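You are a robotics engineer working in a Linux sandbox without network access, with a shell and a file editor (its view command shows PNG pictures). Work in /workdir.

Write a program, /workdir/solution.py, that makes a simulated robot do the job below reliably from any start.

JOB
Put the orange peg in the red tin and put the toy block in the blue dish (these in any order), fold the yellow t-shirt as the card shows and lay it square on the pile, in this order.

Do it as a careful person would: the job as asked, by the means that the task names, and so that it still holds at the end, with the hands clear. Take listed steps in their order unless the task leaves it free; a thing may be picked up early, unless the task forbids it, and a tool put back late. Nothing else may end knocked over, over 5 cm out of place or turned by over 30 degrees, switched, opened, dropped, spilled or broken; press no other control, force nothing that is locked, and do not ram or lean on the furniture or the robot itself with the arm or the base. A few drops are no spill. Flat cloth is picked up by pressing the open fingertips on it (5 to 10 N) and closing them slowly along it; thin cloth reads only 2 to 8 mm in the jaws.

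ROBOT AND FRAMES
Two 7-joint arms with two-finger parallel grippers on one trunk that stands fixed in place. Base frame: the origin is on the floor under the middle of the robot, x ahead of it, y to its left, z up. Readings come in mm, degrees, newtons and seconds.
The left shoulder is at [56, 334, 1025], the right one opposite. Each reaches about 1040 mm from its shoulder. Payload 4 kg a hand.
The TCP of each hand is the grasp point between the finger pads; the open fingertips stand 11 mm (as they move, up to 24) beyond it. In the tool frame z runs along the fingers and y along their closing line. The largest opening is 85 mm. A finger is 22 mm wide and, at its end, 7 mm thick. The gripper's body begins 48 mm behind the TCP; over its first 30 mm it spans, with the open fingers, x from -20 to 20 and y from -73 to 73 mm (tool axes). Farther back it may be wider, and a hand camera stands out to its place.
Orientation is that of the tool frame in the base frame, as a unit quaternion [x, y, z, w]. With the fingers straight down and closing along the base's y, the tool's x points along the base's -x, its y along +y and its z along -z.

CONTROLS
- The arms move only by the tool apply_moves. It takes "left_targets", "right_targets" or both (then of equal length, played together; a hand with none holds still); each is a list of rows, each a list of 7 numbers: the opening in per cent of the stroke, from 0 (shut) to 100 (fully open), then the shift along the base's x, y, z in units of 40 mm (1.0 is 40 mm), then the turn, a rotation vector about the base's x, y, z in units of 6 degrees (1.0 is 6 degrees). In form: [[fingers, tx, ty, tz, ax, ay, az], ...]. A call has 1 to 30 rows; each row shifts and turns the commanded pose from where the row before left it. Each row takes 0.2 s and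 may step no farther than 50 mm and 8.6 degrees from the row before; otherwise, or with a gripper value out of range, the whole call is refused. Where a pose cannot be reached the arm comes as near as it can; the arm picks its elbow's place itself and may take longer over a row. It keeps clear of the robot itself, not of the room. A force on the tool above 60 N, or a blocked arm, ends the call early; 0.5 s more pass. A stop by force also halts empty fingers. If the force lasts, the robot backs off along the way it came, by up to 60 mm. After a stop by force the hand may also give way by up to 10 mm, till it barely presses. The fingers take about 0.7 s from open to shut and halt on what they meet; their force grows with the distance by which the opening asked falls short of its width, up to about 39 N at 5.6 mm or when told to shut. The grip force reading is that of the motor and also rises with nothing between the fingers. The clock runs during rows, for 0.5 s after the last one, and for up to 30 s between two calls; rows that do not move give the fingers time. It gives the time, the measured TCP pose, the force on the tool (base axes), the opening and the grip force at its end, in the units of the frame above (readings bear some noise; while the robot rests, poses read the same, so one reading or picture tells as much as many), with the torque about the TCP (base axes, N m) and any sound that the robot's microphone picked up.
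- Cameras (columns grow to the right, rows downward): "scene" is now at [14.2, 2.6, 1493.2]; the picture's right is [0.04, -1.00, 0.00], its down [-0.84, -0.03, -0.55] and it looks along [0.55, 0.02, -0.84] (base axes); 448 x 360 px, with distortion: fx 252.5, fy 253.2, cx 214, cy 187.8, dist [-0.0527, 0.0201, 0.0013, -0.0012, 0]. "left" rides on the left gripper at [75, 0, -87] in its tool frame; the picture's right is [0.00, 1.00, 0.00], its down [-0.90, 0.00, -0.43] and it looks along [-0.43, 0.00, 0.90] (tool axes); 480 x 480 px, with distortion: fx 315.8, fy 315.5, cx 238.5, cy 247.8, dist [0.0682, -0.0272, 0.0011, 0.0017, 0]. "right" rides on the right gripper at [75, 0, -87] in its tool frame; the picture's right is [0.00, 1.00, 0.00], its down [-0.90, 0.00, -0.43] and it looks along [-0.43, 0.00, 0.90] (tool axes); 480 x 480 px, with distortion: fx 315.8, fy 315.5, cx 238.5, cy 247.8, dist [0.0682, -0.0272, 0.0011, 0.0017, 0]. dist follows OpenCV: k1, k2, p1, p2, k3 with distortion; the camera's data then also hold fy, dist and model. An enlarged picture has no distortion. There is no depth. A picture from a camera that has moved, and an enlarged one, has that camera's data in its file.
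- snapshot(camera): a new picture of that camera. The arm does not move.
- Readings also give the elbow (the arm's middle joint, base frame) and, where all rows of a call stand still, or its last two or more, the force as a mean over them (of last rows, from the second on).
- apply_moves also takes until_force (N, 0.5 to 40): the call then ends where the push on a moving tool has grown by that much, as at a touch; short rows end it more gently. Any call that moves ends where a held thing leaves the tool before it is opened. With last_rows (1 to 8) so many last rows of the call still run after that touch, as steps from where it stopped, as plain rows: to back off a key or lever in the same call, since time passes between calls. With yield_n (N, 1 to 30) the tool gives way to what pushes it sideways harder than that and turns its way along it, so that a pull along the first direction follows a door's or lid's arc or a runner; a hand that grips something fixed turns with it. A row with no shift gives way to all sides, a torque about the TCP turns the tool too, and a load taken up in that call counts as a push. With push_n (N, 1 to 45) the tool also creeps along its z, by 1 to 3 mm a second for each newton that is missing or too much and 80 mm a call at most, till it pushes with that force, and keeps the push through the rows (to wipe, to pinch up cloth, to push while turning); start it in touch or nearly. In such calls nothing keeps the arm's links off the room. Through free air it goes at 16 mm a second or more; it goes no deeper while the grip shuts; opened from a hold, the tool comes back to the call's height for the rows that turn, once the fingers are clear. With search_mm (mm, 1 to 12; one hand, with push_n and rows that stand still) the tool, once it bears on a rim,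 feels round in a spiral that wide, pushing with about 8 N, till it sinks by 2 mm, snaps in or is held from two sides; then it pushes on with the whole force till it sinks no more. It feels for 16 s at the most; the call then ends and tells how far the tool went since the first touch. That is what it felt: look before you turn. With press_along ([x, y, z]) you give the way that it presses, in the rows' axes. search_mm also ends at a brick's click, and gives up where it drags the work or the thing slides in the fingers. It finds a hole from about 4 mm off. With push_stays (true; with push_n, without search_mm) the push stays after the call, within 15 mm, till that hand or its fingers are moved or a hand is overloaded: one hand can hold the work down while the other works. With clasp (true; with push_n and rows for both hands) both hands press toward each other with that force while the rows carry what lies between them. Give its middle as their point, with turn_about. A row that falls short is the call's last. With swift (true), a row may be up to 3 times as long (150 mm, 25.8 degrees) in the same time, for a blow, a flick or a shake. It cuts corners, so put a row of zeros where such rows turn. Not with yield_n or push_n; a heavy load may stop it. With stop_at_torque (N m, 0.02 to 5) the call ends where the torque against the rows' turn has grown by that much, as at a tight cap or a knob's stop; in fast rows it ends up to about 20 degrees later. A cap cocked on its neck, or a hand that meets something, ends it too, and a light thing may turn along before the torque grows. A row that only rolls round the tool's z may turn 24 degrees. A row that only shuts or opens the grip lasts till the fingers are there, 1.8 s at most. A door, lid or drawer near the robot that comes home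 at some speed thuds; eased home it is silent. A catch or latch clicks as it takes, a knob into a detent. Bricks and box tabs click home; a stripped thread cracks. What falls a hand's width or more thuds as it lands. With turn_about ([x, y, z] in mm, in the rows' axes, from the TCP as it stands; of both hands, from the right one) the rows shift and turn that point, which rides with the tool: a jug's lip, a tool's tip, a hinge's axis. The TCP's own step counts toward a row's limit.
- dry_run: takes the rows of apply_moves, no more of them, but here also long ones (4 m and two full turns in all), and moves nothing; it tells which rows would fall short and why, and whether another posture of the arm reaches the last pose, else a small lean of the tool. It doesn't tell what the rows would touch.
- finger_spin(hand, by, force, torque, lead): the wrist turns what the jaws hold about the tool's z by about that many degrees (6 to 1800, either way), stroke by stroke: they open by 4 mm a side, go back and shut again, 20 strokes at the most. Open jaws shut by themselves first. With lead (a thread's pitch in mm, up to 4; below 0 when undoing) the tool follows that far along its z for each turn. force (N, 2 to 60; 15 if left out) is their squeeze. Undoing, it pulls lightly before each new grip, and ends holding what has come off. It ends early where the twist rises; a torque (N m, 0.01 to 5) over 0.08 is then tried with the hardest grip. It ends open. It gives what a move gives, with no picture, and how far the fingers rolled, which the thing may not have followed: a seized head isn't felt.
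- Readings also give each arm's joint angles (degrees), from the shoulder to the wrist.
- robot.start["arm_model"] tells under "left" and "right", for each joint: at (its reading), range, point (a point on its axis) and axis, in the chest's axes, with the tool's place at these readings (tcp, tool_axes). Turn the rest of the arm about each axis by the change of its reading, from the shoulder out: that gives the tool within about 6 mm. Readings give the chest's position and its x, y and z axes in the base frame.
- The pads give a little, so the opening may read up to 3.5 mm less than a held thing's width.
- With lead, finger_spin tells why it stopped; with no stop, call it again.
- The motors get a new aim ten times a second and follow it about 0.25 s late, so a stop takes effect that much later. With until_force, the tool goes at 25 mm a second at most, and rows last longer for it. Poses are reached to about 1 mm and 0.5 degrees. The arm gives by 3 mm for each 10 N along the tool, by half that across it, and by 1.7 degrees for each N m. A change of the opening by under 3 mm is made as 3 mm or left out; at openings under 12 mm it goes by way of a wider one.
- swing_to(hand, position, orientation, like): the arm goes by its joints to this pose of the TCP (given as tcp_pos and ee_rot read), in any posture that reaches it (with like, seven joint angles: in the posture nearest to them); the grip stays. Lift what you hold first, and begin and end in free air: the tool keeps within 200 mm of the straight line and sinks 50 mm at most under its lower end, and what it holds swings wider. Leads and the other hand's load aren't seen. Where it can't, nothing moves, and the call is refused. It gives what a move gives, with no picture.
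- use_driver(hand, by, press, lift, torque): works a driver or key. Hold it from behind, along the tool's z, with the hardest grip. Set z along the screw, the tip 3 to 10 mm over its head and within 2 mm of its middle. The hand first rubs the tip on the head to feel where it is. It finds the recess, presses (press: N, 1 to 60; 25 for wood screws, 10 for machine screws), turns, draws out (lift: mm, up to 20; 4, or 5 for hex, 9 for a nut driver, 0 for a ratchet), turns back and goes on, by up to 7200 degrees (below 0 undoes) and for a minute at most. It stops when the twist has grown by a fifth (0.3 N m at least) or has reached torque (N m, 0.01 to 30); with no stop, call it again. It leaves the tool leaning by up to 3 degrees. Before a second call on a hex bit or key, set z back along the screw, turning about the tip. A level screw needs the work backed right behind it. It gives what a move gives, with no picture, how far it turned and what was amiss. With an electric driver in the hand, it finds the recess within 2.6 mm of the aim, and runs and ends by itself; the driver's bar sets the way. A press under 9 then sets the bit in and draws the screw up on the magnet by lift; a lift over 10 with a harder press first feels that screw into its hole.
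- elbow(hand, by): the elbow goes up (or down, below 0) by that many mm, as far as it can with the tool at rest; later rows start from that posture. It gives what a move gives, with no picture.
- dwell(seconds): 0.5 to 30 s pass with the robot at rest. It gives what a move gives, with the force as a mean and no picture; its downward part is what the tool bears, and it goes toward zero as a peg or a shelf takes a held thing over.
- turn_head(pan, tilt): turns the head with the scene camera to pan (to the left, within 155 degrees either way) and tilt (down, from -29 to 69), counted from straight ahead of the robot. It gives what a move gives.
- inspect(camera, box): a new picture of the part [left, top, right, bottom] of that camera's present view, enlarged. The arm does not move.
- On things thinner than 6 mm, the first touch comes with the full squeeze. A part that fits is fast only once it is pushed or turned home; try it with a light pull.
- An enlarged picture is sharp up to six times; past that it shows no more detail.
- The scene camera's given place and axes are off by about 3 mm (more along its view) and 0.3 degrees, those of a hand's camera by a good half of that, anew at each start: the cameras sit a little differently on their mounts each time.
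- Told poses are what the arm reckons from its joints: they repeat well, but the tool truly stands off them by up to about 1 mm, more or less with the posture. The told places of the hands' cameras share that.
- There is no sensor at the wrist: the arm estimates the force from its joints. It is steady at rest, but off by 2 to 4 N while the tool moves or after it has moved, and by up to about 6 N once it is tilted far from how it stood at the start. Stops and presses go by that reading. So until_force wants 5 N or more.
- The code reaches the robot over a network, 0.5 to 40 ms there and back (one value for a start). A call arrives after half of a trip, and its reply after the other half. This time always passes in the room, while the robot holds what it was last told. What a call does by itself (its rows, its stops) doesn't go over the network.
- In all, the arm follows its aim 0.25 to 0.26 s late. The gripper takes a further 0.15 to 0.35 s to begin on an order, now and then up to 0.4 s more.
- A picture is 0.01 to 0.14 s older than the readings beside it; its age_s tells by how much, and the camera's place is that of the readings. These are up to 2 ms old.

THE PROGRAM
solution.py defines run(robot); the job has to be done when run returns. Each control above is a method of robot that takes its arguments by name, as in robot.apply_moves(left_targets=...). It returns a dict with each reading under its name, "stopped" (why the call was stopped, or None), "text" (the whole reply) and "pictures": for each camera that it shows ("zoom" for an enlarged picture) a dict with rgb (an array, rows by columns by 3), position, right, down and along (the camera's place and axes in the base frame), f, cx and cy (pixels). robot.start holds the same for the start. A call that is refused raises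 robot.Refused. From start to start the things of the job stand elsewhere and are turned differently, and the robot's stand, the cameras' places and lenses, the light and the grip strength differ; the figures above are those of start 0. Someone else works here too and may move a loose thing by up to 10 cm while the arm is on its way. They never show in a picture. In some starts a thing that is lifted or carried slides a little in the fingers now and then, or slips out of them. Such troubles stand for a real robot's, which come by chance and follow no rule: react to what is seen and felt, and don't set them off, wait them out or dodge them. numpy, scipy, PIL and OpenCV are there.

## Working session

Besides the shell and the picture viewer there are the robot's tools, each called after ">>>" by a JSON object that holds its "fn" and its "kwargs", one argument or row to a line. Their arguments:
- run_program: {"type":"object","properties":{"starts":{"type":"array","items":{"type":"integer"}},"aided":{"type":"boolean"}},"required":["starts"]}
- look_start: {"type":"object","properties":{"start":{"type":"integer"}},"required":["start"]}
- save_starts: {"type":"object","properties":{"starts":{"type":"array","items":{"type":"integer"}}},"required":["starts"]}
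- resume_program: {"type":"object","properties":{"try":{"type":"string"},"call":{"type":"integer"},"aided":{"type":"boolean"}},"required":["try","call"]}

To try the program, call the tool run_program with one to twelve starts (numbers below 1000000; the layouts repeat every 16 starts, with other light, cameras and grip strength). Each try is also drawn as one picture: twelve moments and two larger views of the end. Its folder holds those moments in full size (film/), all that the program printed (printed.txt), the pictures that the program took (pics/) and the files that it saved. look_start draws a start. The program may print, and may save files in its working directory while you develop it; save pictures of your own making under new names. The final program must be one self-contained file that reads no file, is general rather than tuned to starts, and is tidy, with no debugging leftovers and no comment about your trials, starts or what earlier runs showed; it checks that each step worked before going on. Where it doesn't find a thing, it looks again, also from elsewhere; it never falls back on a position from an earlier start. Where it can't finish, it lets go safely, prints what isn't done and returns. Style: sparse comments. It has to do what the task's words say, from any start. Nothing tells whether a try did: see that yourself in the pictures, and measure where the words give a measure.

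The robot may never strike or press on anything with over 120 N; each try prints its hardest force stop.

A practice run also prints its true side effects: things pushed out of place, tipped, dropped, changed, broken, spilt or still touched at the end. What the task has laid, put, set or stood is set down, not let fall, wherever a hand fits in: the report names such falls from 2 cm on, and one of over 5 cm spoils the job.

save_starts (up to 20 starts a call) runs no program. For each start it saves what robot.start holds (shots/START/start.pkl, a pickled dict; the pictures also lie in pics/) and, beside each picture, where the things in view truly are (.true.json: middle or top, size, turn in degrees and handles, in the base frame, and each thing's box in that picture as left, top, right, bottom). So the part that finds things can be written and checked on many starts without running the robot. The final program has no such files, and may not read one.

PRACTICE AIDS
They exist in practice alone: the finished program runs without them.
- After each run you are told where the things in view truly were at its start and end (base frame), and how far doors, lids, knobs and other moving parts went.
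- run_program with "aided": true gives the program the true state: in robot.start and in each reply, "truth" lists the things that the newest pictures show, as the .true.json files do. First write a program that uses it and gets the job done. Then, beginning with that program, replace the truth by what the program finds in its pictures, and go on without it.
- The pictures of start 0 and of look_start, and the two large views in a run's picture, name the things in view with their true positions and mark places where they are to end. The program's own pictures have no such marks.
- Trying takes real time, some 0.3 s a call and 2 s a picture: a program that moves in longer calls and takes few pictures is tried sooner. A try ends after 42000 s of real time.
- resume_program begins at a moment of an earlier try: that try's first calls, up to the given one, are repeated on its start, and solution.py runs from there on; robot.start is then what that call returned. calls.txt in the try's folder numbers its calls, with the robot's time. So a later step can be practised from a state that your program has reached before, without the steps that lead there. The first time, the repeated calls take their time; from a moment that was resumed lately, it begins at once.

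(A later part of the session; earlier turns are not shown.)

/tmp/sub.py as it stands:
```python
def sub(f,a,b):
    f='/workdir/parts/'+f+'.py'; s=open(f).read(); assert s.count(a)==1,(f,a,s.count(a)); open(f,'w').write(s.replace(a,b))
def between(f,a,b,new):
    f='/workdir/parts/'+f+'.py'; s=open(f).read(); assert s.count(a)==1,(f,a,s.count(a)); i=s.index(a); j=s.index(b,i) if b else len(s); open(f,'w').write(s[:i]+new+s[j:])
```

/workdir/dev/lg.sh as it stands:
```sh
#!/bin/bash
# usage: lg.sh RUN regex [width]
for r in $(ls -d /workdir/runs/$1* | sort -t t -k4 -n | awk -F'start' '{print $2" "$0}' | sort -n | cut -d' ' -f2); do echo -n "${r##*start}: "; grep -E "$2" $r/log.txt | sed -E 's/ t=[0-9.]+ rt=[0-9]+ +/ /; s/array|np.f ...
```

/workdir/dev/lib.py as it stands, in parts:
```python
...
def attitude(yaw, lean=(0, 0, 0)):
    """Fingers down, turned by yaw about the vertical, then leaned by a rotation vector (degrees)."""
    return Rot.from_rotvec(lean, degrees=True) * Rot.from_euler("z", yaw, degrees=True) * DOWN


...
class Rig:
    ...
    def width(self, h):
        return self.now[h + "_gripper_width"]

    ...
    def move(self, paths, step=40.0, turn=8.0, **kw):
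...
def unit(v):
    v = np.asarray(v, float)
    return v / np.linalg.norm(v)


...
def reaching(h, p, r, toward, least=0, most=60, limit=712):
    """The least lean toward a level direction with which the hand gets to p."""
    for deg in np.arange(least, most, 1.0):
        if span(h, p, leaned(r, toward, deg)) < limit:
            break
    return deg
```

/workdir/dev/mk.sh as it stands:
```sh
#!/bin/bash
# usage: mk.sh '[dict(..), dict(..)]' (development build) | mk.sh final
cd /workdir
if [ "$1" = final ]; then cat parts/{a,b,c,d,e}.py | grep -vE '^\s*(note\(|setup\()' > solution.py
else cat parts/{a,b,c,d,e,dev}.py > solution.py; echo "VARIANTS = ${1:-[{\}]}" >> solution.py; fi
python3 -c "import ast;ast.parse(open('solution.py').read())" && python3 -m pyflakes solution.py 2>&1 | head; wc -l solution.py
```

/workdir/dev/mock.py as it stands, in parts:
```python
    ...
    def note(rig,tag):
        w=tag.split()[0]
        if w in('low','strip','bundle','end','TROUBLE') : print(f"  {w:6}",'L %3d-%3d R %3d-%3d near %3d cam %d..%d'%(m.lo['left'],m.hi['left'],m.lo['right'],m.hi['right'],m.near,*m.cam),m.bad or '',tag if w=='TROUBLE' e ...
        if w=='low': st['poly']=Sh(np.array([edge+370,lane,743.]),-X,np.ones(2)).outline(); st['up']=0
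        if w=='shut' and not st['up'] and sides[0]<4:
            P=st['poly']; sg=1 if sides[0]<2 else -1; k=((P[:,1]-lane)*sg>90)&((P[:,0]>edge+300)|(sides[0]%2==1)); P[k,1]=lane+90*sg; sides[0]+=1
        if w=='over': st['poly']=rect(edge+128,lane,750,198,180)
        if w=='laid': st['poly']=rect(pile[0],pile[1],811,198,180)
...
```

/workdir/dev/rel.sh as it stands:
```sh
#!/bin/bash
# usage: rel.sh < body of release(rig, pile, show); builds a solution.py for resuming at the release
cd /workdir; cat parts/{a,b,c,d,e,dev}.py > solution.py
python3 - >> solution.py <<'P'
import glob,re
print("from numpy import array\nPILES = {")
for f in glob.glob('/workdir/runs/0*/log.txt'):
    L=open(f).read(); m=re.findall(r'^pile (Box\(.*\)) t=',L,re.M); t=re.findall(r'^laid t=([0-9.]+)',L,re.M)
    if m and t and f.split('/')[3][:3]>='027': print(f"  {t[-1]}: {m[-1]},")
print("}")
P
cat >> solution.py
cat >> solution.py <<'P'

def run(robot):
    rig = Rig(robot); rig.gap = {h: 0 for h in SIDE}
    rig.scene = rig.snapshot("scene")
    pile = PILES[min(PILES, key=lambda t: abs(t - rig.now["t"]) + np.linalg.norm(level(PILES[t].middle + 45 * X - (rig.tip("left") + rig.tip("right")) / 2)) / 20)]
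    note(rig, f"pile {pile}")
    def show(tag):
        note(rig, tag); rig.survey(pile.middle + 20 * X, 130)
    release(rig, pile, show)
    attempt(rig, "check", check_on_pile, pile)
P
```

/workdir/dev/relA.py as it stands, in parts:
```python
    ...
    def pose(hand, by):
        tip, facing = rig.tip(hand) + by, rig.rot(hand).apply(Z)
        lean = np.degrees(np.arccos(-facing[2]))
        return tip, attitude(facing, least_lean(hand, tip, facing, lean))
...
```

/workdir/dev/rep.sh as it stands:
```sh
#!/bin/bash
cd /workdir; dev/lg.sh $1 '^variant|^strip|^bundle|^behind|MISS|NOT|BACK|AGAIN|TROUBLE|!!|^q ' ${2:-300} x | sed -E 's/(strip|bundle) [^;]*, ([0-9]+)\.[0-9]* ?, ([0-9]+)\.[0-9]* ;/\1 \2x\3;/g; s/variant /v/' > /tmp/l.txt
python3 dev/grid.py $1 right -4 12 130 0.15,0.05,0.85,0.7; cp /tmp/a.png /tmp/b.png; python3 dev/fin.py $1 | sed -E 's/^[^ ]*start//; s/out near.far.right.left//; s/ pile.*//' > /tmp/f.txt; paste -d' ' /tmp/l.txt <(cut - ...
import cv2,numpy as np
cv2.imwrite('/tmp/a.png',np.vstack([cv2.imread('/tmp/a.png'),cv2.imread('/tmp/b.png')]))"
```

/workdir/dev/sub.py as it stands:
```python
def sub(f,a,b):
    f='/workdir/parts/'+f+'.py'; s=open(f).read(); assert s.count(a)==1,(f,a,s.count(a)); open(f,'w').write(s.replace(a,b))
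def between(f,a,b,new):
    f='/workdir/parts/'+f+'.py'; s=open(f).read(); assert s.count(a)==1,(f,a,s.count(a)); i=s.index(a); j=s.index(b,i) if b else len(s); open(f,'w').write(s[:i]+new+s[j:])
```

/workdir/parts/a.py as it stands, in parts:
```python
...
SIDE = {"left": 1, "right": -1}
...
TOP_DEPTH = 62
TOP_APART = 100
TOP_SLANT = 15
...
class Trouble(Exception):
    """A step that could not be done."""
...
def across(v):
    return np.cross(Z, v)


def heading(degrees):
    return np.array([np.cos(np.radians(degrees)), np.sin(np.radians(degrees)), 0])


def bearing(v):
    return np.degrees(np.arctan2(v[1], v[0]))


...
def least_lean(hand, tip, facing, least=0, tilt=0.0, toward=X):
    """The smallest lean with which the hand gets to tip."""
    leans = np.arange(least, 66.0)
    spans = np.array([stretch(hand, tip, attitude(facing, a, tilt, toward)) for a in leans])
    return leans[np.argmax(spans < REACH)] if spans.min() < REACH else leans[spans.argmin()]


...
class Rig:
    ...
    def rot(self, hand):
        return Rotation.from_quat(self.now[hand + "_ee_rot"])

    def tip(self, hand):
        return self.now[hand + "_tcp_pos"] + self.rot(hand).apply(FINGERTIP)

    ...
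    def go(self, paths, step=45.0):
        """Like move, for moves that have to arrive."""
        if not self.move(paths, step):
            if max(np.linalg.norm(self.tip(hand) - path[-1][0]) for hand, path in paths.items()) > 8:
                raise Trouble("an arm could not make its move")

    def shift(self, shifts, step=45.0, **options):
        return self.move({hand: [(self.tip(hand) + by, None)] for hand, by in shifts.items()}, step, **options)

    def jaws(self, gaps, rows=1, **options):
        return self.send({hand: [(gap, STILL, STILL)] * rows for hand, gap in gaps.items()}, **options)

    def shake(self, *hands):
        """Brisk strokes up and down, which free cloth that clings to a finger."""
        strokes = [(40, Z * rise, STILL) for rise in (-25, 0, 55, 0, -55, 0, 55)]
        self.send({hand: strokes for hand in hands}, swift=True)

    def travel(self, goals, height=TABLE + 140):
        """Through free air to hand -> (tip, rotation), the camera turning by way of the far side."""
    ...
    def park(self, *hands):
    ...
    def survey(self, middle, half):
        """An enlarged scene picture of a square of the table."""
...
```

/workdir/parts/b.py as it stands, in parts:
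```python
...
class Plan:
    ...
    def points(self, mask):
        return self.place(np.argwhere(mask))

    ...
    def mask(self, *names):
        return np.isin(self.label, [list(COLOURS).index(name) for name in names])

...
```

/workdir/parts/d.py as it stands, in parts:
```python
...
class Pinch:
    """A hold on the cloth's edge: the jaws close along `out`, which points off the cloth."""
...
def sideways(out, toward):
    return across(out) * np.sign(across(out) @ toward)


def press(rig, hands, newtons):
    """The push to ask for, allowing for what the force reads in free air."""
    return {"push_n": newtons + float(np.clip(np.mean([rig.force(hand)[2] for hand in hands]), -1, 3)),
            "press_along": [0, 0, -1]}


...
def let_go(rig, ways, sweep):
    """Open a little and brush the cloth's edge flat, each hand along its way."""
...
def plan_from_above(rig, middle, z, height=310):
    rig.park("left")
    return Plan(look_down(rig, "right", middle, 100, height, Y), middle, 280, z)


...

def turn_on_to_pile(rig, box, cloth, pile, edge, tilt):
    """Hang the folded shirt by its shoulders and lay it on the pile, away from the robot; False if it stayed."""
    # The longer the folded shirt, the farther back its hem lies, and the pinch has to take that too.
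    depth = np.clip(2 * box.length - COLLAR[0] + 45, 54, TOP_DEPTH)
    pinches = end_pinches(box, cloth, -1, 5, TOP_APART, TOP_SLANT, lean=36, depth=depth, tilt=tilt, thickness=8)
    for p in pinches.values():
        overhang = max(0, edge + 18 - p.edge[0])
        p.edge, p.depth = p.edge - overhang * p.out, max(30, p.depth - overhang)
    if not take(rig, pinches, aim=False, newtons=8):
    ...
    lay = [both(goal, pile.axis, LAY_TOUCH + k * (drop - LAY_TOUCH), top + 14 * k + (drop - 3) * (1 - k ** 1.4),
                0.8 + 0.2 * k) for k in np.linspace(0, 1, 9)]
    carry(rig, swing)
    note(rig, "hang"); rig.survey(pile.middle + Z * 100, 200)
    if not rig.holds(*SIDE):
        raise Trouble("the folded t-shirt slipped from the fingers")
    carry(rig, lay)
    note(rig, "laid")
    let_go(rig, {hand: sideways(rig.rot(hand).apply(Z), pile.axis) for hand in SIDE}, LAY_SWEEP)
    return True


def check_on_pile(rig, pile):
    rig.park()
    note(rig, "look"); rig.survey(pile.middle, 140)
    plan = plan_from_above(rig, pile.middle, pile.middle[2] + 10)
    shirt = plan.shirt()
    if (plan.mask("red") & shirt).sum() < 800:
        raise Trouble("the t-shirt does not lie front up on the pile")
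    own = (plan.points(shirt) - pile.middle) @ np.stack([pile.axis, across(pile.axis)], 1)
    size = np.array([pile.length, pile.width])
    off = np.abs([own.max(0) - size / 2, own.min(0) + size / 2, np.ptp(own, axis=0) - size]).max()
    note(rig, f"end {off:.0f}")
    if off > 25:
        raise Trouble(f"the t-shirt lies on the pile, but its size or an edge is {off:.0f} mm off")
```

```bash
cd /workdir && cp -r parts /tmp/parts_027 && cp -r parts dev/parts_027 && grep -hE '^(shut|low|over|laid)' runs/027_start2[68]/log.txt | sed -E 's/t=[0-9.]+ rt=[0-9]+//; s/\[[^]]*\]//g' | tr '\n' ';' | tr -s ' ' && cd dev && python3 - <<'E'
from sub import *
sub('d','''    let_go(rig, {hand: sideways(rig.rot(hand).apply(Z), pile.axis) for hand in SIDE}, LAY_SWEEP)
    return True
''','''    brush_out(rig, pile)
    return True
''')
sub('d','''def turn_on_to_pile(rig''','''def brush_out(rig, pile):
    """Let go on the pile, opening wide enough for the thick wad, and brush the collar end forward."""
    paths = {}
    for hand in SIDE:
        fingers = rig.rot(hand).apply(Z)
        way, lean = unit(sideways(fingers, pile.axis)), np.degrees(np.arccos(-fingers[2]))
        tips = rig.tip(hand) + [LAY_SWEEP * way, (LAY_SWEEP + 8) * way + 50 * Z]
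        paths[hand] = [(tip, attitude(fingers, least_lean(hand, tip, fingers, lean))) for tip in tips]
    rig.jaws({hand: 3 * rig.width(hand) + 10 for hand in SIDE})
    rig.move(paths, 18)
    rig.shake(*SIDE)


def turn_on_to_pile(rig''')
between('d','def check_on_pile','','''def smooth(rig, pile):
    """Stroke the collar end forward with a light touch."""
    paths = {}
    for hand, side in SIDE.items():
        facing = heading(bearing(pile.axis) - side * 75)
        spot = pile.middle + 45 * pile.axis + side * 55 * across(pile.axis)
        p = Pinch(spot, sideways(facing, pile.axis), facing, 36, 0).reaching(hand, spot + 25 * pile.axis + Z * 50)
        paths[hand] = [p.pose(spot + Z * 50), p.pose(spot + Z * 22)]
    nearly_shut = {hand: 4 for hand in SIDE}
    rig.jaws(nearly_shut)
    rig.travel({hand: path[0] for hand, path in paths.items()})
    rig.go(paths, 20)
    push = press(rig, SIDE, 3)
    rig.jaws(nearly_shut, 6, **push)
    note(rig, "stroke")
    rig.shift({hand: 22 * pile.axis for hand in SIDE}, 5, **push)
    rig.shift({hand: Z * 40 for hand in SIDE})


def overhangs(rig, pile):
    """How far the shirt on the pile stands out over its near and right, and its far and left edges."""
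    rig.park()
    note(rig, "look"); rig.survey(pile.middle, 140)
    plan = plan_from_above(rig, pile.middle, pile.middle[2] + 10)
    shirt = plan.shirt()
    if (plan.mask("red") & shirt).sum() < 800:
        raise Trouble("the t-shirt does not lie front up on the pile")
    own = (plan.points(shirt) - pile.middle) @ np.stack([pile.axis, across(pile.axis)], 1)
    return np.array([-own.min(0), own.max(0)]) - (pile.length / 2, pile.width / 2)


def finish_on_pile(rig, pile):
    """Smooth the shirt out if it lies short, and check its size and edges."""
    over = overhangs(rig, pile)
    if over[:, 0].sum() < -SHORT and over[1, 0] < 5:
        note(rig, f"before {over.round().ravel()}")
        smooth(rig, pile)
        over = overhangs(rig, pile)
    off = np.abs([*over, over.sum(0)]).max()
    note(rig, f"end {off:.0f}")
    if off > 25:
        raise Trouble(f"the t-shirt lies on the pile, but its size or an edge is {off:.0f} mm off")
''')
sub('e','check_on_pile','finish_on_pile')
between('a','TOP_APART','\n\nclass','''TOP_APART = 92
TOP_SLANT = 3
TOP_WIDER = 3
LAY_SLANT = 8
LAY_END = -3
LAY_TOUCH = 5
LAY_SWEEP = 55
SHORT = 8
''')
E
cd .. && sed -i 's/check_on_pile/finish_on_pile/' dev/rel.sh && dev/mk.sh '[dict(SHORT=0)]' && python3 dev/mock.py 0 3 7 10 12 2>&1 | tail -20 | cut -c1-250
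```

```text
shut | l F w3.6 | r F w3.6;low | l F w3.2 | r F w3.2;shut | l F w2.4;shut | l F w2.8;shut | r F w5.2;shut | r F w2.0;shut | l F w2.8 | r F w1.6;over 0 | l F w2.4 | r F w1.6;shut | l F w6.0 | r F w11.6;laid | l F w5.2 | r F w4.0;shut | l F w4.5 | r F w4.5;low | l F w2.9 | r F w4.0;shut | l F w2.4;shut | l F w1.9;shut | r F w2.4;shut | r F w3.5;shut | l F w3.2 | r F w2.9;over -2 | l F w3.2 | r F w2.9;shut | l F w9.1 | r F w7.7;laid | l F w8.3 | r F w7.2;
python3.13: No module named pyflakes
1159 solution.py
  TROUBLE L 378-710 R 330-668 near  84 cam -103..0  TROUBLE folding the t-shirt on to the pile: the t-shirt does not lie front up on the pile
Not done: folding the t-shirt on to the pile (the t-shirt does not lie front up on the pile).
start 7
  low    L 311-703 R 324-706 near 155 cam -179..179  
  strip  L 270-719 R 288-719 near 155 cam -92..28 {'left/<genexpr><move<let_go': 273, 'left/shake<let_go<turn_face_down': 270, 'left/shake<let_go<fold_side': 719, 'right/shake<let_go<fold_side': 719, 'right/<genexpr><move<go': 716} 
  bundle L 368-682 R 377-686 near 133 cam -105..0  
  TROUBLE L 330-713 R 286-623 near  84 cam -103..0  TROUBLE folding the t-shirt on to the pile: the t-shirt does not lie front up on the pile
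Not done: folding the t-shirt on to the pile (the t-shirt does not lie front up on the pile).
start 10
  low    L 329-707 R 310-704 near 155 cam -180..180  
  strip  L 287-716 R 269-715 near 155 cam -92..28 {'right/<genexpr><move<let_go': 274, 'right/shake<let_go<turn_face_down': 269, 'left/shake<let_go<fold_side': 716, 'right/shake<let_go<fold_side': 715} 
  bundle L 367-684 R 372-684 near 133 cam -105..0  
  TROUBLE L 336-708 R 294-668 near  84 cam -103..0  TROUBLE folding the t-shirt on to the pile: the t-shirt does not lie front up on the pile
Not done: folding the t-shirt on to the pile (the t-shirt does not lie front up on the pile).
start 12
  low    L 313-704 R 326-706 near 155 cam -179..180  
  strip  L 272-718 R 284-718 near 155 cam -92..28 {'left/shake<let_go<turn_face_down': 272, 'left/shake<let_go<fold_side': 718, 'left/<genexpr><move<go': 716, 'right/shake<let_go<fold_side': 718, 'right/<genexpr><move<go': 716} 
  bundle L 367-683 R 374-685 near 133 cam -105..0  
  TROUBLE L 332-710 R 294-640 near  84 cam -103..0  TROUBLE folding the t-shirt on to the pile: the t-shirt does not lie front up on the pile
Not done: folding the t-shirt on to the pile (the t-shirt does not lie front up on the pile).
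```

>>> {"fn": "run_program", "kwargs": {
  "starts": [30,31,32,34,35,36,37,38,39,40,42,44]
}}

```text
start 30: the program ran to its end; ended at 323 s after 199 calls; force stops 0; side effects: none; picture: runs/033_start30/film.png
truly, at the start (base frame, mm): orange peg middle [550.0, 394.0, 748.0], turned -68.0 degrees; red tin top [655.0, 435.0, 744.0], turned -90.0 degrees; toy block middle [727.0, -188.0, 756.0], turned 77.0 degrees; blue dish top [695.0, -320.0, 744.0], turned -90.0 degrees; yellow t-shirt middle [622.0, 119.0, 742.0], its own corners (two of the hem, then the upper outer ends) [[415.0, 267.0, 742.0], [419.0, -34.0, 742.0], [726.0, -110.0, 743.0], [720.0, 350.0, 743.0]], the middle of its top edge [802.0, 121.0, 742.0], 100% lying open; folded green t-shirt middle [530.0, -280.0, 791.0], turned -90.0 degrees; folded cream t-shirt middle [532.0, -275.0, 770.0], turned -89.0 degrees; folded blue t-shirt middle [527.0, -281.0, 750.0], turned -91.0 degrees; red tin middle [655.0, 435.0, 760.0], turned -90.0 degrees; blue dish middle [695.0, -320.0, 750.0], turned -90.0 degrees
truly, at the end (base frame, mm): orange peg middle [656.0, 434.0, 752.0], turned 6.0 degrees; red tin top [655.0, 435.0, 744.0], turned -90.0 degrees; toy block middle [694.0, -321.0, 760.0], turned 91.0 degrees; blue dish top [695.0, -320.0, 744.0], turned -90.0 degrees; yellow t-shirt middle [528.0, -284.0, 816.0], its own corners (two of the hem, then the upper outer ends) [[600.0, -268.0, 811.0], [587.0, -345.0, 810.0], [543.0, -233.0, 811.0], [544.0, -329.0, 820.0]], the middle of its top edge [616.0, -286.0, 810.0], 24% lying open; red tin middle [655.0, 435.0, 760.0], turned -90.0 degrees; folded green t-shirt middle [531.0, -280.0, 791.0], turned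 -90.0 degrees; folded cream t-shirt middle [532.0, -275.0, 770.0], turned -89.0 degrees; folded blue t-shirt middle [527.0, -281.0, 750.0], turned -91.0 degrees; blue dish middle [695.0, -320.0, 750.0], turned -90.0 degrees

start 31: the program ran to its end; ended at 325 s after 197 calls; force stops 0; side effects: none; picture: runs/033_start31/film.png
truly, at the start (base frame, mm): orange peg middle [517.0, 438.0, 748.0], turned 131.0 degrees; red tin top [655.0, 385.0, 744.0], turned -90.0 degrees; toy block middle [728.0, -273.0, 756.0], turned -43.0 degrees; blue dish top [695.0, -370.0, 744.0], turned -90.0 degrees; yellow t-shirt middle [633.0, 58.0, 742.0], its own corners (two of the hem, then the upper outer ends) [[441.0, 224.0, 742.0], [416.0, -76.0, 742.0], [715.0, -180.0, 743.0], [752.0, 279.0, 743.0]], the middle of its top edge [812.0, 43.0, 742.0], 100% lying open; red tin middle [655.0, 385.0, 760.0], turned -90.0 degrees; folded green t-shirt middle [531.0, -330.0, 791.0], turned -90.0 degrees; folded cream t-shirt middle [532.0, -325.0, 770.0], turned -89.0 degrees; folded blue t-shirt middle [527.0, -331.0, 750.0], turned -91.0 degrees
truly, at the end (base frame, mm): orange peg middle [662.0, 386.0, 752.0], turned -172.0 degrees; red tin top [655.0, 385.0, 744.0], turned -90.0 degrees; toy block middle [696.0, -372.0, 760.0], turned -94.0 degrees; blue dish top [695.0, -370.0, 744.0], turned -90.0 degrees; yellow t-shirt middle [520.0, -333.0, 815.0], its own corners (two of the hem, then the upper outer ends) [[608.0, -310.0, 811.0], [600.0, -354.0, 811.0], [538.0, -292.0, 813.0], [528.0, -366.0, 814.0]], the middle of its top edge [608.0, -340.0, 809.0], 27% lying open; folded green t-shirt middle [531.0, -330.0, 791.0], turned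 -90.0 degrees; folded cream t-shirt middle [532.0, -325.0, 770.0], turned -89.0 degrees; folded blue t-shirt middle [527.0, -331.0, 750.0], turned -91.0 degrees; red tin middle [655.0, 385.0, 760.0], turned -90.0 degrees; blue dish middle [695.0, -370.0, 750.0], turned -90.0 degrees

start 32: the program ran to its end; ended at 320 s after 199 calls; force stops 0; side effects: none; picture: runs/033_start32/film.png
truly, at the start (base frame, mm): orange peg middle [529.0, 347.0, 748.0], turned -12.0 degrees; red tin top [655.0, 435.0, 744.0], turned -90.0 degrees; toy block middle [752.0, -198.0, 756.0], turned -147.0 degrees; blue dish top [695.0, -320.0, 744.0], turned -90.0 degrees; yellow t-shirt middle [640.0, 113.0, 742.0], its own corners (two of the hem, then the upper outer ends) [[443.0, 274.0, 742.0], [427.0, -27.0, 742.0], [729.0, -123.0, 743.0], [753.0, 337.0, 743.0]], the middle of its top edge [820.0, 103.0, 742.0], 100% lying open; red tin middle [655.0, 435.0, 760.0], turned -90.0 degrees; folded green t-shirt middle [530.0, -280.0, 791.0], turned -90.0 degrees; folded cream t-shirt middle [532.0, -275.0, 770.0], turned -89.0 degrees
truly, at the end (base frame, mm): orange peg middle [656.0, 433.0, 752.0], turned 14.0 degrees; red tin top [655.0, 435.0, 744.0], turned -90.0 degrees; toy block middle [695.0, -323.0, 760.0], turned -179.0 degrees; blue dish top [695.0, -320.0, 744.0], turned -90.0 degrees; yellow t-shirt middle [515.0, -297.0, 817.0], its own corners (two of the hem, then the upper outer ends) [[580.0, -278.0, 809.0], [606.0, -303.0, 818.0], [499.0, -234.0, 824.0], [531.0, -339.0, 815.0]], the middle of its top edge [600.0, -294.0, 816.0], 24% lying open; red tin middle [655.0, 435.0, 760.0], turned -90.0 degrees; folded green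 t-shirt middle [530.0, -280.0, 791.0], turned -90.0 degrees; folded cream t-shirt middle [532.0, -275.0, 770.0], turned -89.0 degrees; folded blue t-shirt middle [527.0, -281.0, 750.0], turned -91.0 degrees; blue dish middle [695.0, -320.0, 750.0], turned -90.0 degrees

start 34: the program ran to its end; ended at 314 s after 197 calls; force stops 0; side effects: none; picture: runs/033_start34/film.png
truly, at the start (base frame, mm): orange peg middle [471.0, 388.0, 748.0], turned 29.0 degrees; red tin top [655.0, 385.0, 744.0], turned -90.0 degrees; toy block middle [770.0, -219.0, 756.0], turned -109.0 degrees; blue dish top [695.0, -370.0, 744.0], turned -90.0 degrees; yellow t-shirt middle [641.0, 57.0, 742.0], its own corners (two of the hem, then the upper outer ends) [[442.0, 215.0, 742.0], [430.0, -85.0, 742.0], [732.0, -177.0, 743.0], [751.0, 283.0, 743.0]], the middle of its top edge [821.0, 49.0, 742.0], 100% lying open; folded green t-shirt middle [530.0, -330.0, 791.0], turned -90.0 degrees; folded cream t-shirt middle [532.0, -325.0, 770.0], turned -89.0 degrees; folded blue t-shirt middle [527.0, -331.0, 750.0], turned -91.0 degrees; red tin middle [655.0, 385.0, 760.0], turned -90.0 degrees
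truly, at the end (base frame, mm): orange peg middle [656.0, 386.0, 752.0], turned 8.0 degrees; red tin top [655.0, 385.0, 744.0], turned -90.0 degrees; toy block middle [695.0, -369.0, 760.0], turned -93.0 degrees; blue dish top [695.0, -370.0, 744.0], turned -90.0 degrees; yellow t-shirt middle [529.0, -331.0, 818.0], its own corners (two of the hem, then the upper outer ends) [[607.0, -337.0, 811.0], [602.0, -377.0, 810.0], [526.0, -278.0, 823.0], [564.0, -333.0, 819.0]], the middle of its top edge [613.0, -322.0, 823.0], 26% lying open; folded green t-shirt middle [531.0, -330.0, 791.0], turned -90.0 degrees; folded cream t-shirt middle [532.0, -325.0, 770.0], turned -89.0 degrees; folded blue t-shirt middle [527.0, -331.0, 750.0], turned -91.0 degrees; red tin middle [655.0, 385.0, 760.0], turned -90.0 degrees; blue dish middle [695.0, -370.0, 750.0], turned -90.0 degrees

start 35: the program ran to its end; ended at 327 s after 202 calls; force stops 0; side effects: none; picture: runs/033_start35/film.png
truly, at the start (base frame, mm): orange peg middle [500.0, 358.0, 748.0], turned 108.0 degrees; red tin top [705.0, 385.0, 744.0], turned -90.0 degrees; toy block middle [663.0, -162.0, 756.0], turned 6.0 degrees; yellow t-shirt middle [688.0, 54.0, 742.0], its own corners (two of the hem, then the upper outer ends) [[482.0, 203.0, 742.0], [484.0, -98.0, 743.0], [790.0, -175.0, 743.0], [787.0, 285.0, 743.0]], the middle of its top edge [868.0, 55.0, 742.0], 100% lying open; folded green t-shirt middle [581.0, -330.0, 791.0], turned -90.0 degrees; folded cream t-shirt middle [582.0, -325.0, 770.0], turned -89.0 degrees; folded blue t-shirt middle [577.0, -331.0, 750.0], turned -91.0 degrees; red tin middle [705.0, 385.0, 760.0], turned -90.0 degrees; blue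 dish middle [745.0, -370.0, 750.0], turned -90.0 degrees
truly, at the end (base frame, mm): orange peg middle [708.0, 384.0, 752.0], turned -175.0 degrees; red tin top [705.0, 385.0, 744.0], turned -90.0 degrees; toy block middle [743.0, -373.0, 760.0], turned 87.0 degrees; blue dish top [745.0, -370.0, 744.0], turned -90.0 degrees; yellow t-shirt middle [573.0, -323.0, 816.0], its own corners (two of the hem, then the upper outer ends) [[666.0, -267.0, 816.0], [633.0, -395.0, 807.0], [609.0, -283.0, 815.0], [562.0, -385.0, 824.0]], the middle of its top edge [666.0, -343.0, 813.0], 27% lying open; folded green t-shirt middle [581.0, -330.0, 791.0], turned -90.0 degrees; folded cream t-shirt middle [582.0, -325.0, 770.0], turned -89.0 degrees; folded blue t-shirt middle [577.0, -331.0, 750.0], turned -91.0 degrees; red tin middle [705.0, 385.0, 760.0], turned -90.0 degrees; blue dish middle [745.0, -370.0, 750.0], turned -90.0 degrees

start 36: the program ran to its end; ended at 299 s after 187 calls; force stops 0; side effects: none; picture: runs/033_start36/film.png
truly, at the start (base frame, mm): orange peg middle [518.0, 287.0, 748.0], turned 12.0 degrees; red tin top [655.0, 385.0, 744.0], turned -90.0 degrees; toy block middle [693.0, -256.0, 756.0], turned 173.0 degrees; blue dish top [695.0, -370.0, 744.0], turned -90.0 degrees; yellow t-shirt middle [616.0, 59.0, 742.0], its own corners (two of the hem, then the upper outer ends) [[406.0, 203.0, 742.0], [416.0, -98.0, 742.0], [725.0, -167.0, 743.0], [709.0, 293.0, 743.0]], the middle of its top edge [796.0, 65.0, 742.0], 100% lying open; folded green t-shirt middle [531.0, -330.0, 791.0], turned -90.0 degrees; folded cream t-shirt middle [532.0, -325.0, 770.0], turned -89.0 degrees; folded blue t-shirt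 middle [527.0, -331.0, 750.0], turned -91.0 degrees; red tin middle [655.0, 385.0, 760.0], turned -90.0 degrees; blue dish middle [695.0, -370.0, 750.0], turned -90.0 degrees
truly, at the end (base frame, mm): orange peg middle [656.0, 383.0, 752.0], turned 9.0 degrees; red tin top [655.0, 385.0, 744.0], turned -90.0 degrees; toy block middle [695.0, -371.0, 760.0], turned 87.0 degrees; blue dish top [695.0, -370.0, 744.0], turned -90.0 degrees; yellow t-shirt middle [519.0, -333.0, 815.0], its own corners (two of the hem, then the upper outer ends) [[599.0, -324.0, 815.0], [602.0, -373.0, 811.0], [532.0, -284.0, 810.0], [528.0, -371.0, 814.0]], the middle of its top edge [613.0, -343.0, 816.0], 25% lying open; folded green t-shirt middle [531.0, -330.0, 791.0], turned -90.0 degrees; folded cream t-shirt middle [532.0, -325.0, 770.0], turned -89.0 degrees; folded blue t-shirt middle [527.0, -331.0, 750.0], turned -91.0 degrees; red tin middle [655.0, 385.0, 760.0], turned -90.0 degrees; blue dish middle [695.0, -370.0, 750.0], turned -90.0 degrees

start 37: the program ran to its end; ended at 332 s after 203 calls; force stops 0; side effects: none; picture: runs/033_start37/film.png
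truly, at the start (base frame, mm): orange peg middle [545.0, 478.0, 748.0], turned -103.0 degrees; red tin top [655.0, 385.0, 744.0], turned -90.0 degrees; toy block middle [713.0, -223.0, 756.0], turned 2.0 degrees; blue dish top [695.0, -370.0, 744.0], turned -90.0 degrees; yellow t-shirt middle [629.0, 51.0, 742.0], its own corners (two of the hem, then the upper outer ends) [[437.0, 217.0, 742.0], [412.0, -83.0, 742.0], [711.0, -187.0, 743.0], [748.0, 272.0, 743.0]], the middle of its top edge [808.0, 36.0, 742.0], 100% lying open; red tin middle [655.0, 385.0, 760.0], turned -90.0 degrees; folded green t-shirt middle [530.0, -330.0, 791.0], turned -90.0 degrees; folded cream t-shirt middle [532.0, -325.0, 770.0], turned -89.0 degrees; folded blue t-shirt middle [527.0, -331.0, 750.0], turned -91.0 degrees; blue dish middle [695.0, -370.0, 750.0], turned -90.0 degrees
truly, at the end (base frame, mm): orange peg middle [660.0, 386.0, 752.0], turned -179.0 degrees; red tin top [655.0, 385.0, 744.0], turned -90.0 degrees; toy block middle [694.0, -371.0, 760.0], turned -4.0 degrees; blue dish top [695.0, -370.0, 744.0], turned -90.0 degrees; yellow t-shirt middle [535.0, -335.0, 816.0], its own corners (two of the hem, then the upper outer ends) [[612.0, -313.0, 810.0], [596.0, -370.0, 811.0], [539.0, -289.0, 817.0], [536.0, -378.0, 818.0]], the middle of its top edge [608.0, -340.0, 808.0], 26% lying open; folded green t-shirt middle [530.0, -330.0, 791.0], turned -90.0 degrees; folded cream t-shirt middle [532.0, -325.0, 770.0], turned -89.0 degrees; folded blue t-shirt middle [527.0, -331.0, 750.0], turned -91.0 degrees; red tin middle [655.0, 385.0, 760.0], turned -90.0 degrees; blue dish middle [695.0, -370.0, 750.0], turned -90.0 degrees

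start 38: the program ran to its end; ended at 313 s after 197 calls; force stops 0; side effects: none; picture: runs/033_start38/film.png
truly, at the start (base frame, mm): orange peg middle [560.0, 444.0, 748.0], turned 9.0 degrees; red tin top [655.0, 335.0, 744.0], turned -90.0 degrees; toy block middle [776.0, -267.0, 756.0], turned 148.0 degrees; blue dish top [695.0, -420.0, 744.0], turned -90.0 degrees; yellow t-shirt middle [625.0, -10.0, 742.0], its own corners (two of the hem, then the upper outer ends) [[420.0, 141.0, 742.0], [420.0, -161.0, 743.0], [726.0, -240.0, 743.0], [726.0, 220.0, 743.0]], the middle of its top edge [805.0, -10.0, 742.0], 100% lying open; folded green t-shirt middle [530.0, -380.0, 791.0], turned -90.0 degrees; folded cream t-shirt middle [532.0, -375.0, 770.0], turned -89.0 degrees; folded blue t-shirt middle [527.0, -381.0, 750.0], turned -91.0 degrees; red tin middle [655.0, 335.0, 760.0], turned -90.0 degrees; blue dish middle [695.0, -420.0, 750.0], turned -90.0 degrees
truly, at the end (base frame, mm): orange peg middle [656.0, 335.0, 752.0], turned 5.0 degrees; red tin top [655.0, 335.0, 744.0], turned -90.0 degrees; toy block middle [693.0, -420.0, 760.0], turned 172.0 degrees; blue dish top [695.0, -420.0, 744.0], turned -90.0 degrees; yellow t-shirt middle [517.0, -387.0, 815.0], its own corners (two of the hem, then the upper outer ends) [[589.0, -348.0, 812.0], [602.0, -407.0, 810.0], [526.0, -341.0, 820.0], [532.0, -435.0, 815.0]], the middle of its top edge [599.0, -387.0, 811.0], 26% lying open; folded green t-shirt middle [530.0, -380.0, 791.0], turned -90.0 degrees; folded cream t-shirt middle [532.0, -375.0, 770.0], turned -89.0 degrees; folded blue t-shirt middle [527.0, -381.0, 750.0], turned -91.0 degrees; blue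 dish middle [695.0, -420.0, 750.0], turned -90.0 degrees; red tin middle [655.0, 335.0, 760.0], turned -90.0 degrees

start 39: the program ran to its end; ended at 303 s after 189 calls; force stops 0; side effects: none; picture: runs/033_start39/film.png
truly, at the start (base frame, mm): orange peg middle [493.0, 303.0, 748.0], turned -118.0 degrees; red tin top [614.0, 363.0, 744.0], turned 75.0 degrees; toy block middle [586.0, -161.0, 756.0], turned 158.0 degrees; blue dish top [695.0, -370.0, 744.0], turned -90.0 degrees; yellow t-shirt middle [625.0, 40.0, 742.0], its own corners (two of the hem, then the upper outer ends) [[420.0, 191.0, 742.0], [420.0, -111.0, 743.0], [726.0, -190.0, 743.0], [726.0, 270.0, 743.0]], the middle of its top edge [805.0, 40.0, 742.0], 100% lying open; folded green t-shirt middle [530.0, -330.0, 791.0], turned -90.0 degrees; folded cream t-shirt middle [532.0, -325.0, 770.0], turned -89.0 degrees; folded blue t-shirt middle [527.0, -331.0, 750.0], turned -91.0 degrees; red tin middle [614.0, 363.0, 760.0], turned 75.0 degrees; blue dish middle [695.0, -370.0, 750.0], turned -90.0 degrees
truly, at the end (base frame, mm): orange peg middle [618.0, 362.0, 752.0], turned -180.0 degrees; red tin top [614.0, 363.0, 744.0], turned 75.0 degrees; toy block middle [695.0, -370.0, 760.0], turned 87.0 degrees; blue dish top [695.0, -370.0, 744.0], turned -90.0 degrees; yellow t-shirt middle [515.0, -341.0, 813.0], its own corners (two of the hem, then the upper outer ends) [[595.0, -297.0, 815.0], [604.0, -372.0, 811.0], [515.0, -301.0, 807.0], [518.0, -402.0, 818.0]], the middle of its top edge [609.0, -336.0, 806.0], 28% lying open; folded green t-shirt middle [530.0, -330.0, 791.0], turned -90.0 degrees; folded cream t-shirt middle [532.0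, -325.0, 770.0], turned -89.0 degrees; folded blue t-shirt middle [527.0, -331.0, 750.0], turned -91.0 degrees; red tin middle [614.0, 363.0, 760.0], turned 75.0 degrees; blue dish middle [695.0, -370.0, 750.0], turned -90.0 degrees

start 40: the program ran to its end; ended at 309 s after 189 calls; force stops 0; side effects: none; picture: runs/033_start40/film.png
truly, at the start (base frame, mm): orange peg middle [476.0, 276.0, 748.0], turned -175.0 degrees; red tin top [655.0, 335.0, 744.0], turned -90.0 degrees; toy block middle [749.0, -312.0, 756.0], turned 1.0 degrees; blue dish top [695.0, -420.0, 744.0], turned -90.0 degrees; yellow t-shirt middle [625.0, -10.0, 742.0], its own corners (two of the hem, then the upper outer ends) [[420.0, 141.0, 742.0], [420.0, -161.0, 743.0], [726.0, -240.0, 743.0], [726.0, 220.0, 743.0]], the middle of its top edge [805.0, -10.0, 742.0], 100% lying open; folded green t-shirt middle [530.0, -380.0, 791.0], turned -90.0 degrees; folded cream t-shirt middle [532.0, -375.0, 770.0], turned -89.0 degrees; red tin middle [655.0, 335.0, 760.0], turned -90.0 degrees; folded blue t-shirt middle [527.0, -381.0, 750.0], turned -91.0 degrees
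truly, at the end (base frame, mm): orange peg middle [659.0, 332.0, 752.0], turned -176.0 degrees; red tin top [655.0, 335.0, 744.0], turned -90.0 degrees; toy block middle [692.0, -421.0, 760.0], turned 82.0 degrees; blue dish top [695.0, -420.0, 744.0], turned -90.0 degrees; yellow t-shirt middle [531.0, -390.0, 814.0], its own corners (two of the hem, then the upper outer ends) [[608.0, -385.0, 810.0], [610.0, -415.0, 814.0], [540.0, -338.0, 810.0], [537.0, -447.0, 816.0]], the middle of its top edge [624.0, -390.0, 809.0], 25% lying open; folded green t-shirt middle [531.0, -380.0, 791.0], turned -90.0 degrees; folded cream t-shirt middle [532.0, -375.0, 770.0], turned -89.0 degrees; folded blue t-shirt middle [527.0, -381.0, 750.0], turned -91.0 degrees; blue dish middle [695.0, -420.0, 750.0], turned -90.0 degrees; red tin middle [655.0, 335.0, 760.0], turned -90.0 degrees

start 42: the program ran to its end; ended at 302 s after 189 calls; force stops 0; side effects: none; picture: runs/033_start42/film.png
truly, at the start (base frame, mm): orange peg middle [478.0, 402.0, 748.0], turned 177.0 degrees; red tin top [655.0, 285.0, 744.0], turned -90.0 degrees; toy block middle [766.0, -326.0, 756.0], turned 104.0 degrees; blue dish top [695.0, -470.0, 744.0], turned -90.0 degrees; yellow t-shirt middle [639.0, -38.0, 742.0], its own corners (two of the hem, then the upper outer ends) [[437.0, 116.0, 742.0], [431.0, -185.0, 742.0], [735.0, -270.0, 743.0], [744.0, 190.0, 743.0]], the middle of its top edge [819.0, -42.0, 742.0], 100% lying open; folded green t-shirt middle [530.0, -430.0, 791.0], turned -90.0 degrees; folded cream t-shirt middle [532.0, -425.0, 770.0], turned -89.0 degrees; red tin middle [655.0, 285.0, 760.0], turned -90.0 degrees; folded blue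 t-shirt middle [527.0, -431.0, 750.0], turned -91.0 degrees; blue dish middle [695.0, -470.0, 750.0], turned -90.0 degrees; folding card middle [934.0, 31.0, 873.0], turned -91.0 degrees
truly, at the end (base frame, mm): orange peg middle [658.0, 286.0, 752.0], turned 172.0 degrees; red tin top [655.0, 285.0, 744.0], turned -90.0 degrees; toy block middle [696.0, -471.0, 760.0], turned -12.0 degrees; blue dish top [695.0, -470.0, 744.0], turned -90.0 degrees; yellow t-shirt middle [548.0, -432.0, 815.0], its own corners (two of the hem, then the upper outer ends) [[638.0, -411.0, 810.0], [611.0, -475.0, 821.0], [579.0, -404.0, 809.0], [565.0, -469.0, 816.0]], the middle of its top edge [552.0, -441.0, 824.0], 25% lying open; folded green t-shirt middle [531.0, -430.0, 791.0], turned -90.0 degrees; folded cream t-shirt middle [532.0, -425.0, 770.0], turned -89.0 degrees; folded blue t-shirt middle [527.0, -431.0, 750.0], turned -91.0 degrees; blue dish middle [695.0, -470.0, 750.0], turned -90.0 degrees; red tin middle [655.0, 285.0, 760.0], turned -90.0 degrees
Not done: folding the t-shirt on to the pile (the t-shirt lies on the pile, but its size or an edge is 32 mm off).

start 44: the program ran to its end; ended at 323 s after 197 calls; force stops 0; side effects: none; picture: runs/033_start44/film.png
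truly, at the start (base frame, mm): orange peg middle [522.0, 347.0, 748.0], turned -69.0 degrees; red tin top [655.0, 385.0, 744.0], turned -90.0 degrees; toy block middle [722.0, -219.0, 756.0], turned 92.0 degrees; blue dish top [744.0, -325.0, 744.0], turned -180.0 degrees; yellow t-shirt middle [624.0, 67.0, 742.0], its own corners (two of the hem, then the upper outer ends) [[416.0, 213.0, 742.0], [422.0, -88.0, 742.0], [730.0, -161.0, 743.0], [720.0, 299.0, 743.0]], the middle of its top edge [804.0, 71.0, 742.0], 100% lying open; red tin middle [655.0, 385.0, 760.0], turned -90.0 degrees; folded green t-shirt middle [546.0, -338.0, 791.0], turned -86.0 degrees; folded cream t-shirt middle [546.0, -330.0, 770.0], turned -85.0 degrees; folded blue t-shirt middle [542.0, -338.0, 750.0], turned -87.0 degrees
truly, at the end (base frame, mm): orange peg middle [657.0, 383.0, 752.0], turned 0.0 degrees; red tin top [655.0, 385.0, 744.0], turned -90.0 degrees; toy block middle [745.0, -324.0, 760.0], turned -179.0 degrees; blue dish top [744.0, -325.0, 744.0], turned -180.0 degrees; yellow t-shirt middle [542.0, -341.0, 814.0], its own corners (two of the hem, then the upper outer ends) [[624.0, -324.0, 812.0], [612.0, -367.0, 816.0], [558.0, -288.0, 811.0], [541.0, -391.0, 822.0]], the middle of its top edge [630.0, -337.0, 818.0], 27% lying open; folded green t-shirt middle [546.0, -338.0, 791.0], turned -86.0 degrees; folded cream t-shirt middle [546.0, -330.0, 770.0], turned -85.0 degrees; folded blue t-shirt middle [542.0, -338.0, 750.0], turned -87.0 degrees; red tin middle [655.0, 385.0, 760.0], turned -90.0 degrees
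```

```bash
cd /workdir && dev/rep.sh 033 200; grep -H -E '^before|^stroke' runs/033*/log.txt | sed -E 's/runs.033_//; s/.log.txt//; s/t=[0-9.]+ rt=[0-9]+//' | cut -c1-140
```

```text
30: v0 ;strip 398x170;bundle 210x175;behind 0 ;q right 122. -22. 147. 93. 12. 69. 23. ;  [-20   4   4   6] size 183 x 191 turn 0 fill 0.88
31: v0 ;strip 401x179;bundle 211x185;behind 0 ;  [-3 -1  1  9] size 188 x 191 turn -7 fill 0.90
32: v0 ;strip 411x172;bundle 215x190;behind 0 ;q right 14. 35. 77. 94. -35. 79. 67. ;  [ -6  -3  14 -13] size 182 x 185 turn 8 fill 0.88
34: v0 ;strip 398x166;bundle 203x180;behind 0 ;  [-9  0  6 10] size 185 x 192 turn -9 fill 0.89
35: v0 ;AGAIN ;strip 399x176;bundle 219x196;behind 0 ;  [-15   7   5  17] size 186 x 207 turn -13 fill 0.84
36: v0 ;strip 391x171;bundle 208x182;behind 0 ;  [-7  7  1  4] size 198 x 178 turn -5 fill 0.90
37: v0 ;strip 379x183;MISS ;bundle 200x199;behind 0 ;  [-23   3   7  12] size 177 x 200 turn 1 fill 0.87
38: v0 ;strip 390x173;bundle 210x186;behind 22 ;  [-5 -5  6 -1] size 188 x 185 turn 1 fill 0.91
39: v0 ;strip 394x180;bundle 217x187;behind 40 ;q right 17. 45. 91. 94. -45. 88. 76. ;  [ 3 -2 10 -3] size 200 x 187 turn 2 fill 0.91
40: v0 ;strip 402x163;bundle 213x175;behind 0 ;q right 16. 40. 85. 94. -41. 84. 73. ;  [-15  15   7  -8] size 199 x 180 turn -1 fill 0.90
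42: v0 ;strip 359x178;bundle 173x185;behind 0 ;q right 16. 38. 81. 94. -38. 82. 70. ;TROUBLE folding t  [-32  17  -1   9] size 177 x 186 turn -4 fill 0.92
44: v0 ;strip 396x175;bundle 204x188;behind 3 ;  [-13   1   8   0] size 186 x 189 turn -0 fill 0.90
start30:before [-14.   3.  -4.   5.]   | r [528, -372, 918] F[-2, -3, 0] w40.0
start30:stroke   | l [575, -236, 815] F[0, 2, 3] w4.1 | r [574, -328, 823] F[0, -2, 1] w3.7
start31:before [-3.  2. -2.  9.]   | r [530, -421, 919] F[0, 0, 2] w40.4
start31:stroke   | l [576, -286, 828] F[-1, 0, 2] w3.6 | r [578, -379, 831] F[-1, -2, 2] w4.8
start32:before [ -3.  14.  -2. -13.]   | r [528, -374, 918] F[1, -1, 0] w40.0
start32:stroke   | l [575, -236, 822] F[1, -1, -2] w3.6 | r [575, -329, 833] F[1, 0, 2] w4.0
start34:before [-0.  6. -3. 11.]   | r [530, -419, 918] F[-1, 1, 2] w40.3
start34:stroke   | l [577, -283, 822] F[0, -2, 2] w4.0 | r [578, -377, 818] F[-2, 0, 1] w4.9
start37:before [-20.   6.   2.  12.]   | r [530, -423, 917] F[-2, 2, 1] w40.0
start37:stroke   | l [576, -286, 829] F[0, 0, 3] w4.4 | r [578, -379, 820] F[-2, 1, 1] w4.4
start38:before [ 1.  6. -5. -1.]   | r [528, -472, 919] F[0, 2, 0] w40.0
start38:stroke   | l [576, -335, 824] F[0, 3, 3] w3.2 | r [576, -428, 823] F[-2, 0, 1] w4.0
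start44:before [-9.  7.  1.  1.]   | r [543, -427, 918] F[-1, 0, 0] w39.7
start44:stroke   | l [588, -288, 825] F[1, 0, 1] w4.3 | r [593, -380, 825] F[0, 1, 0] w3.5
```

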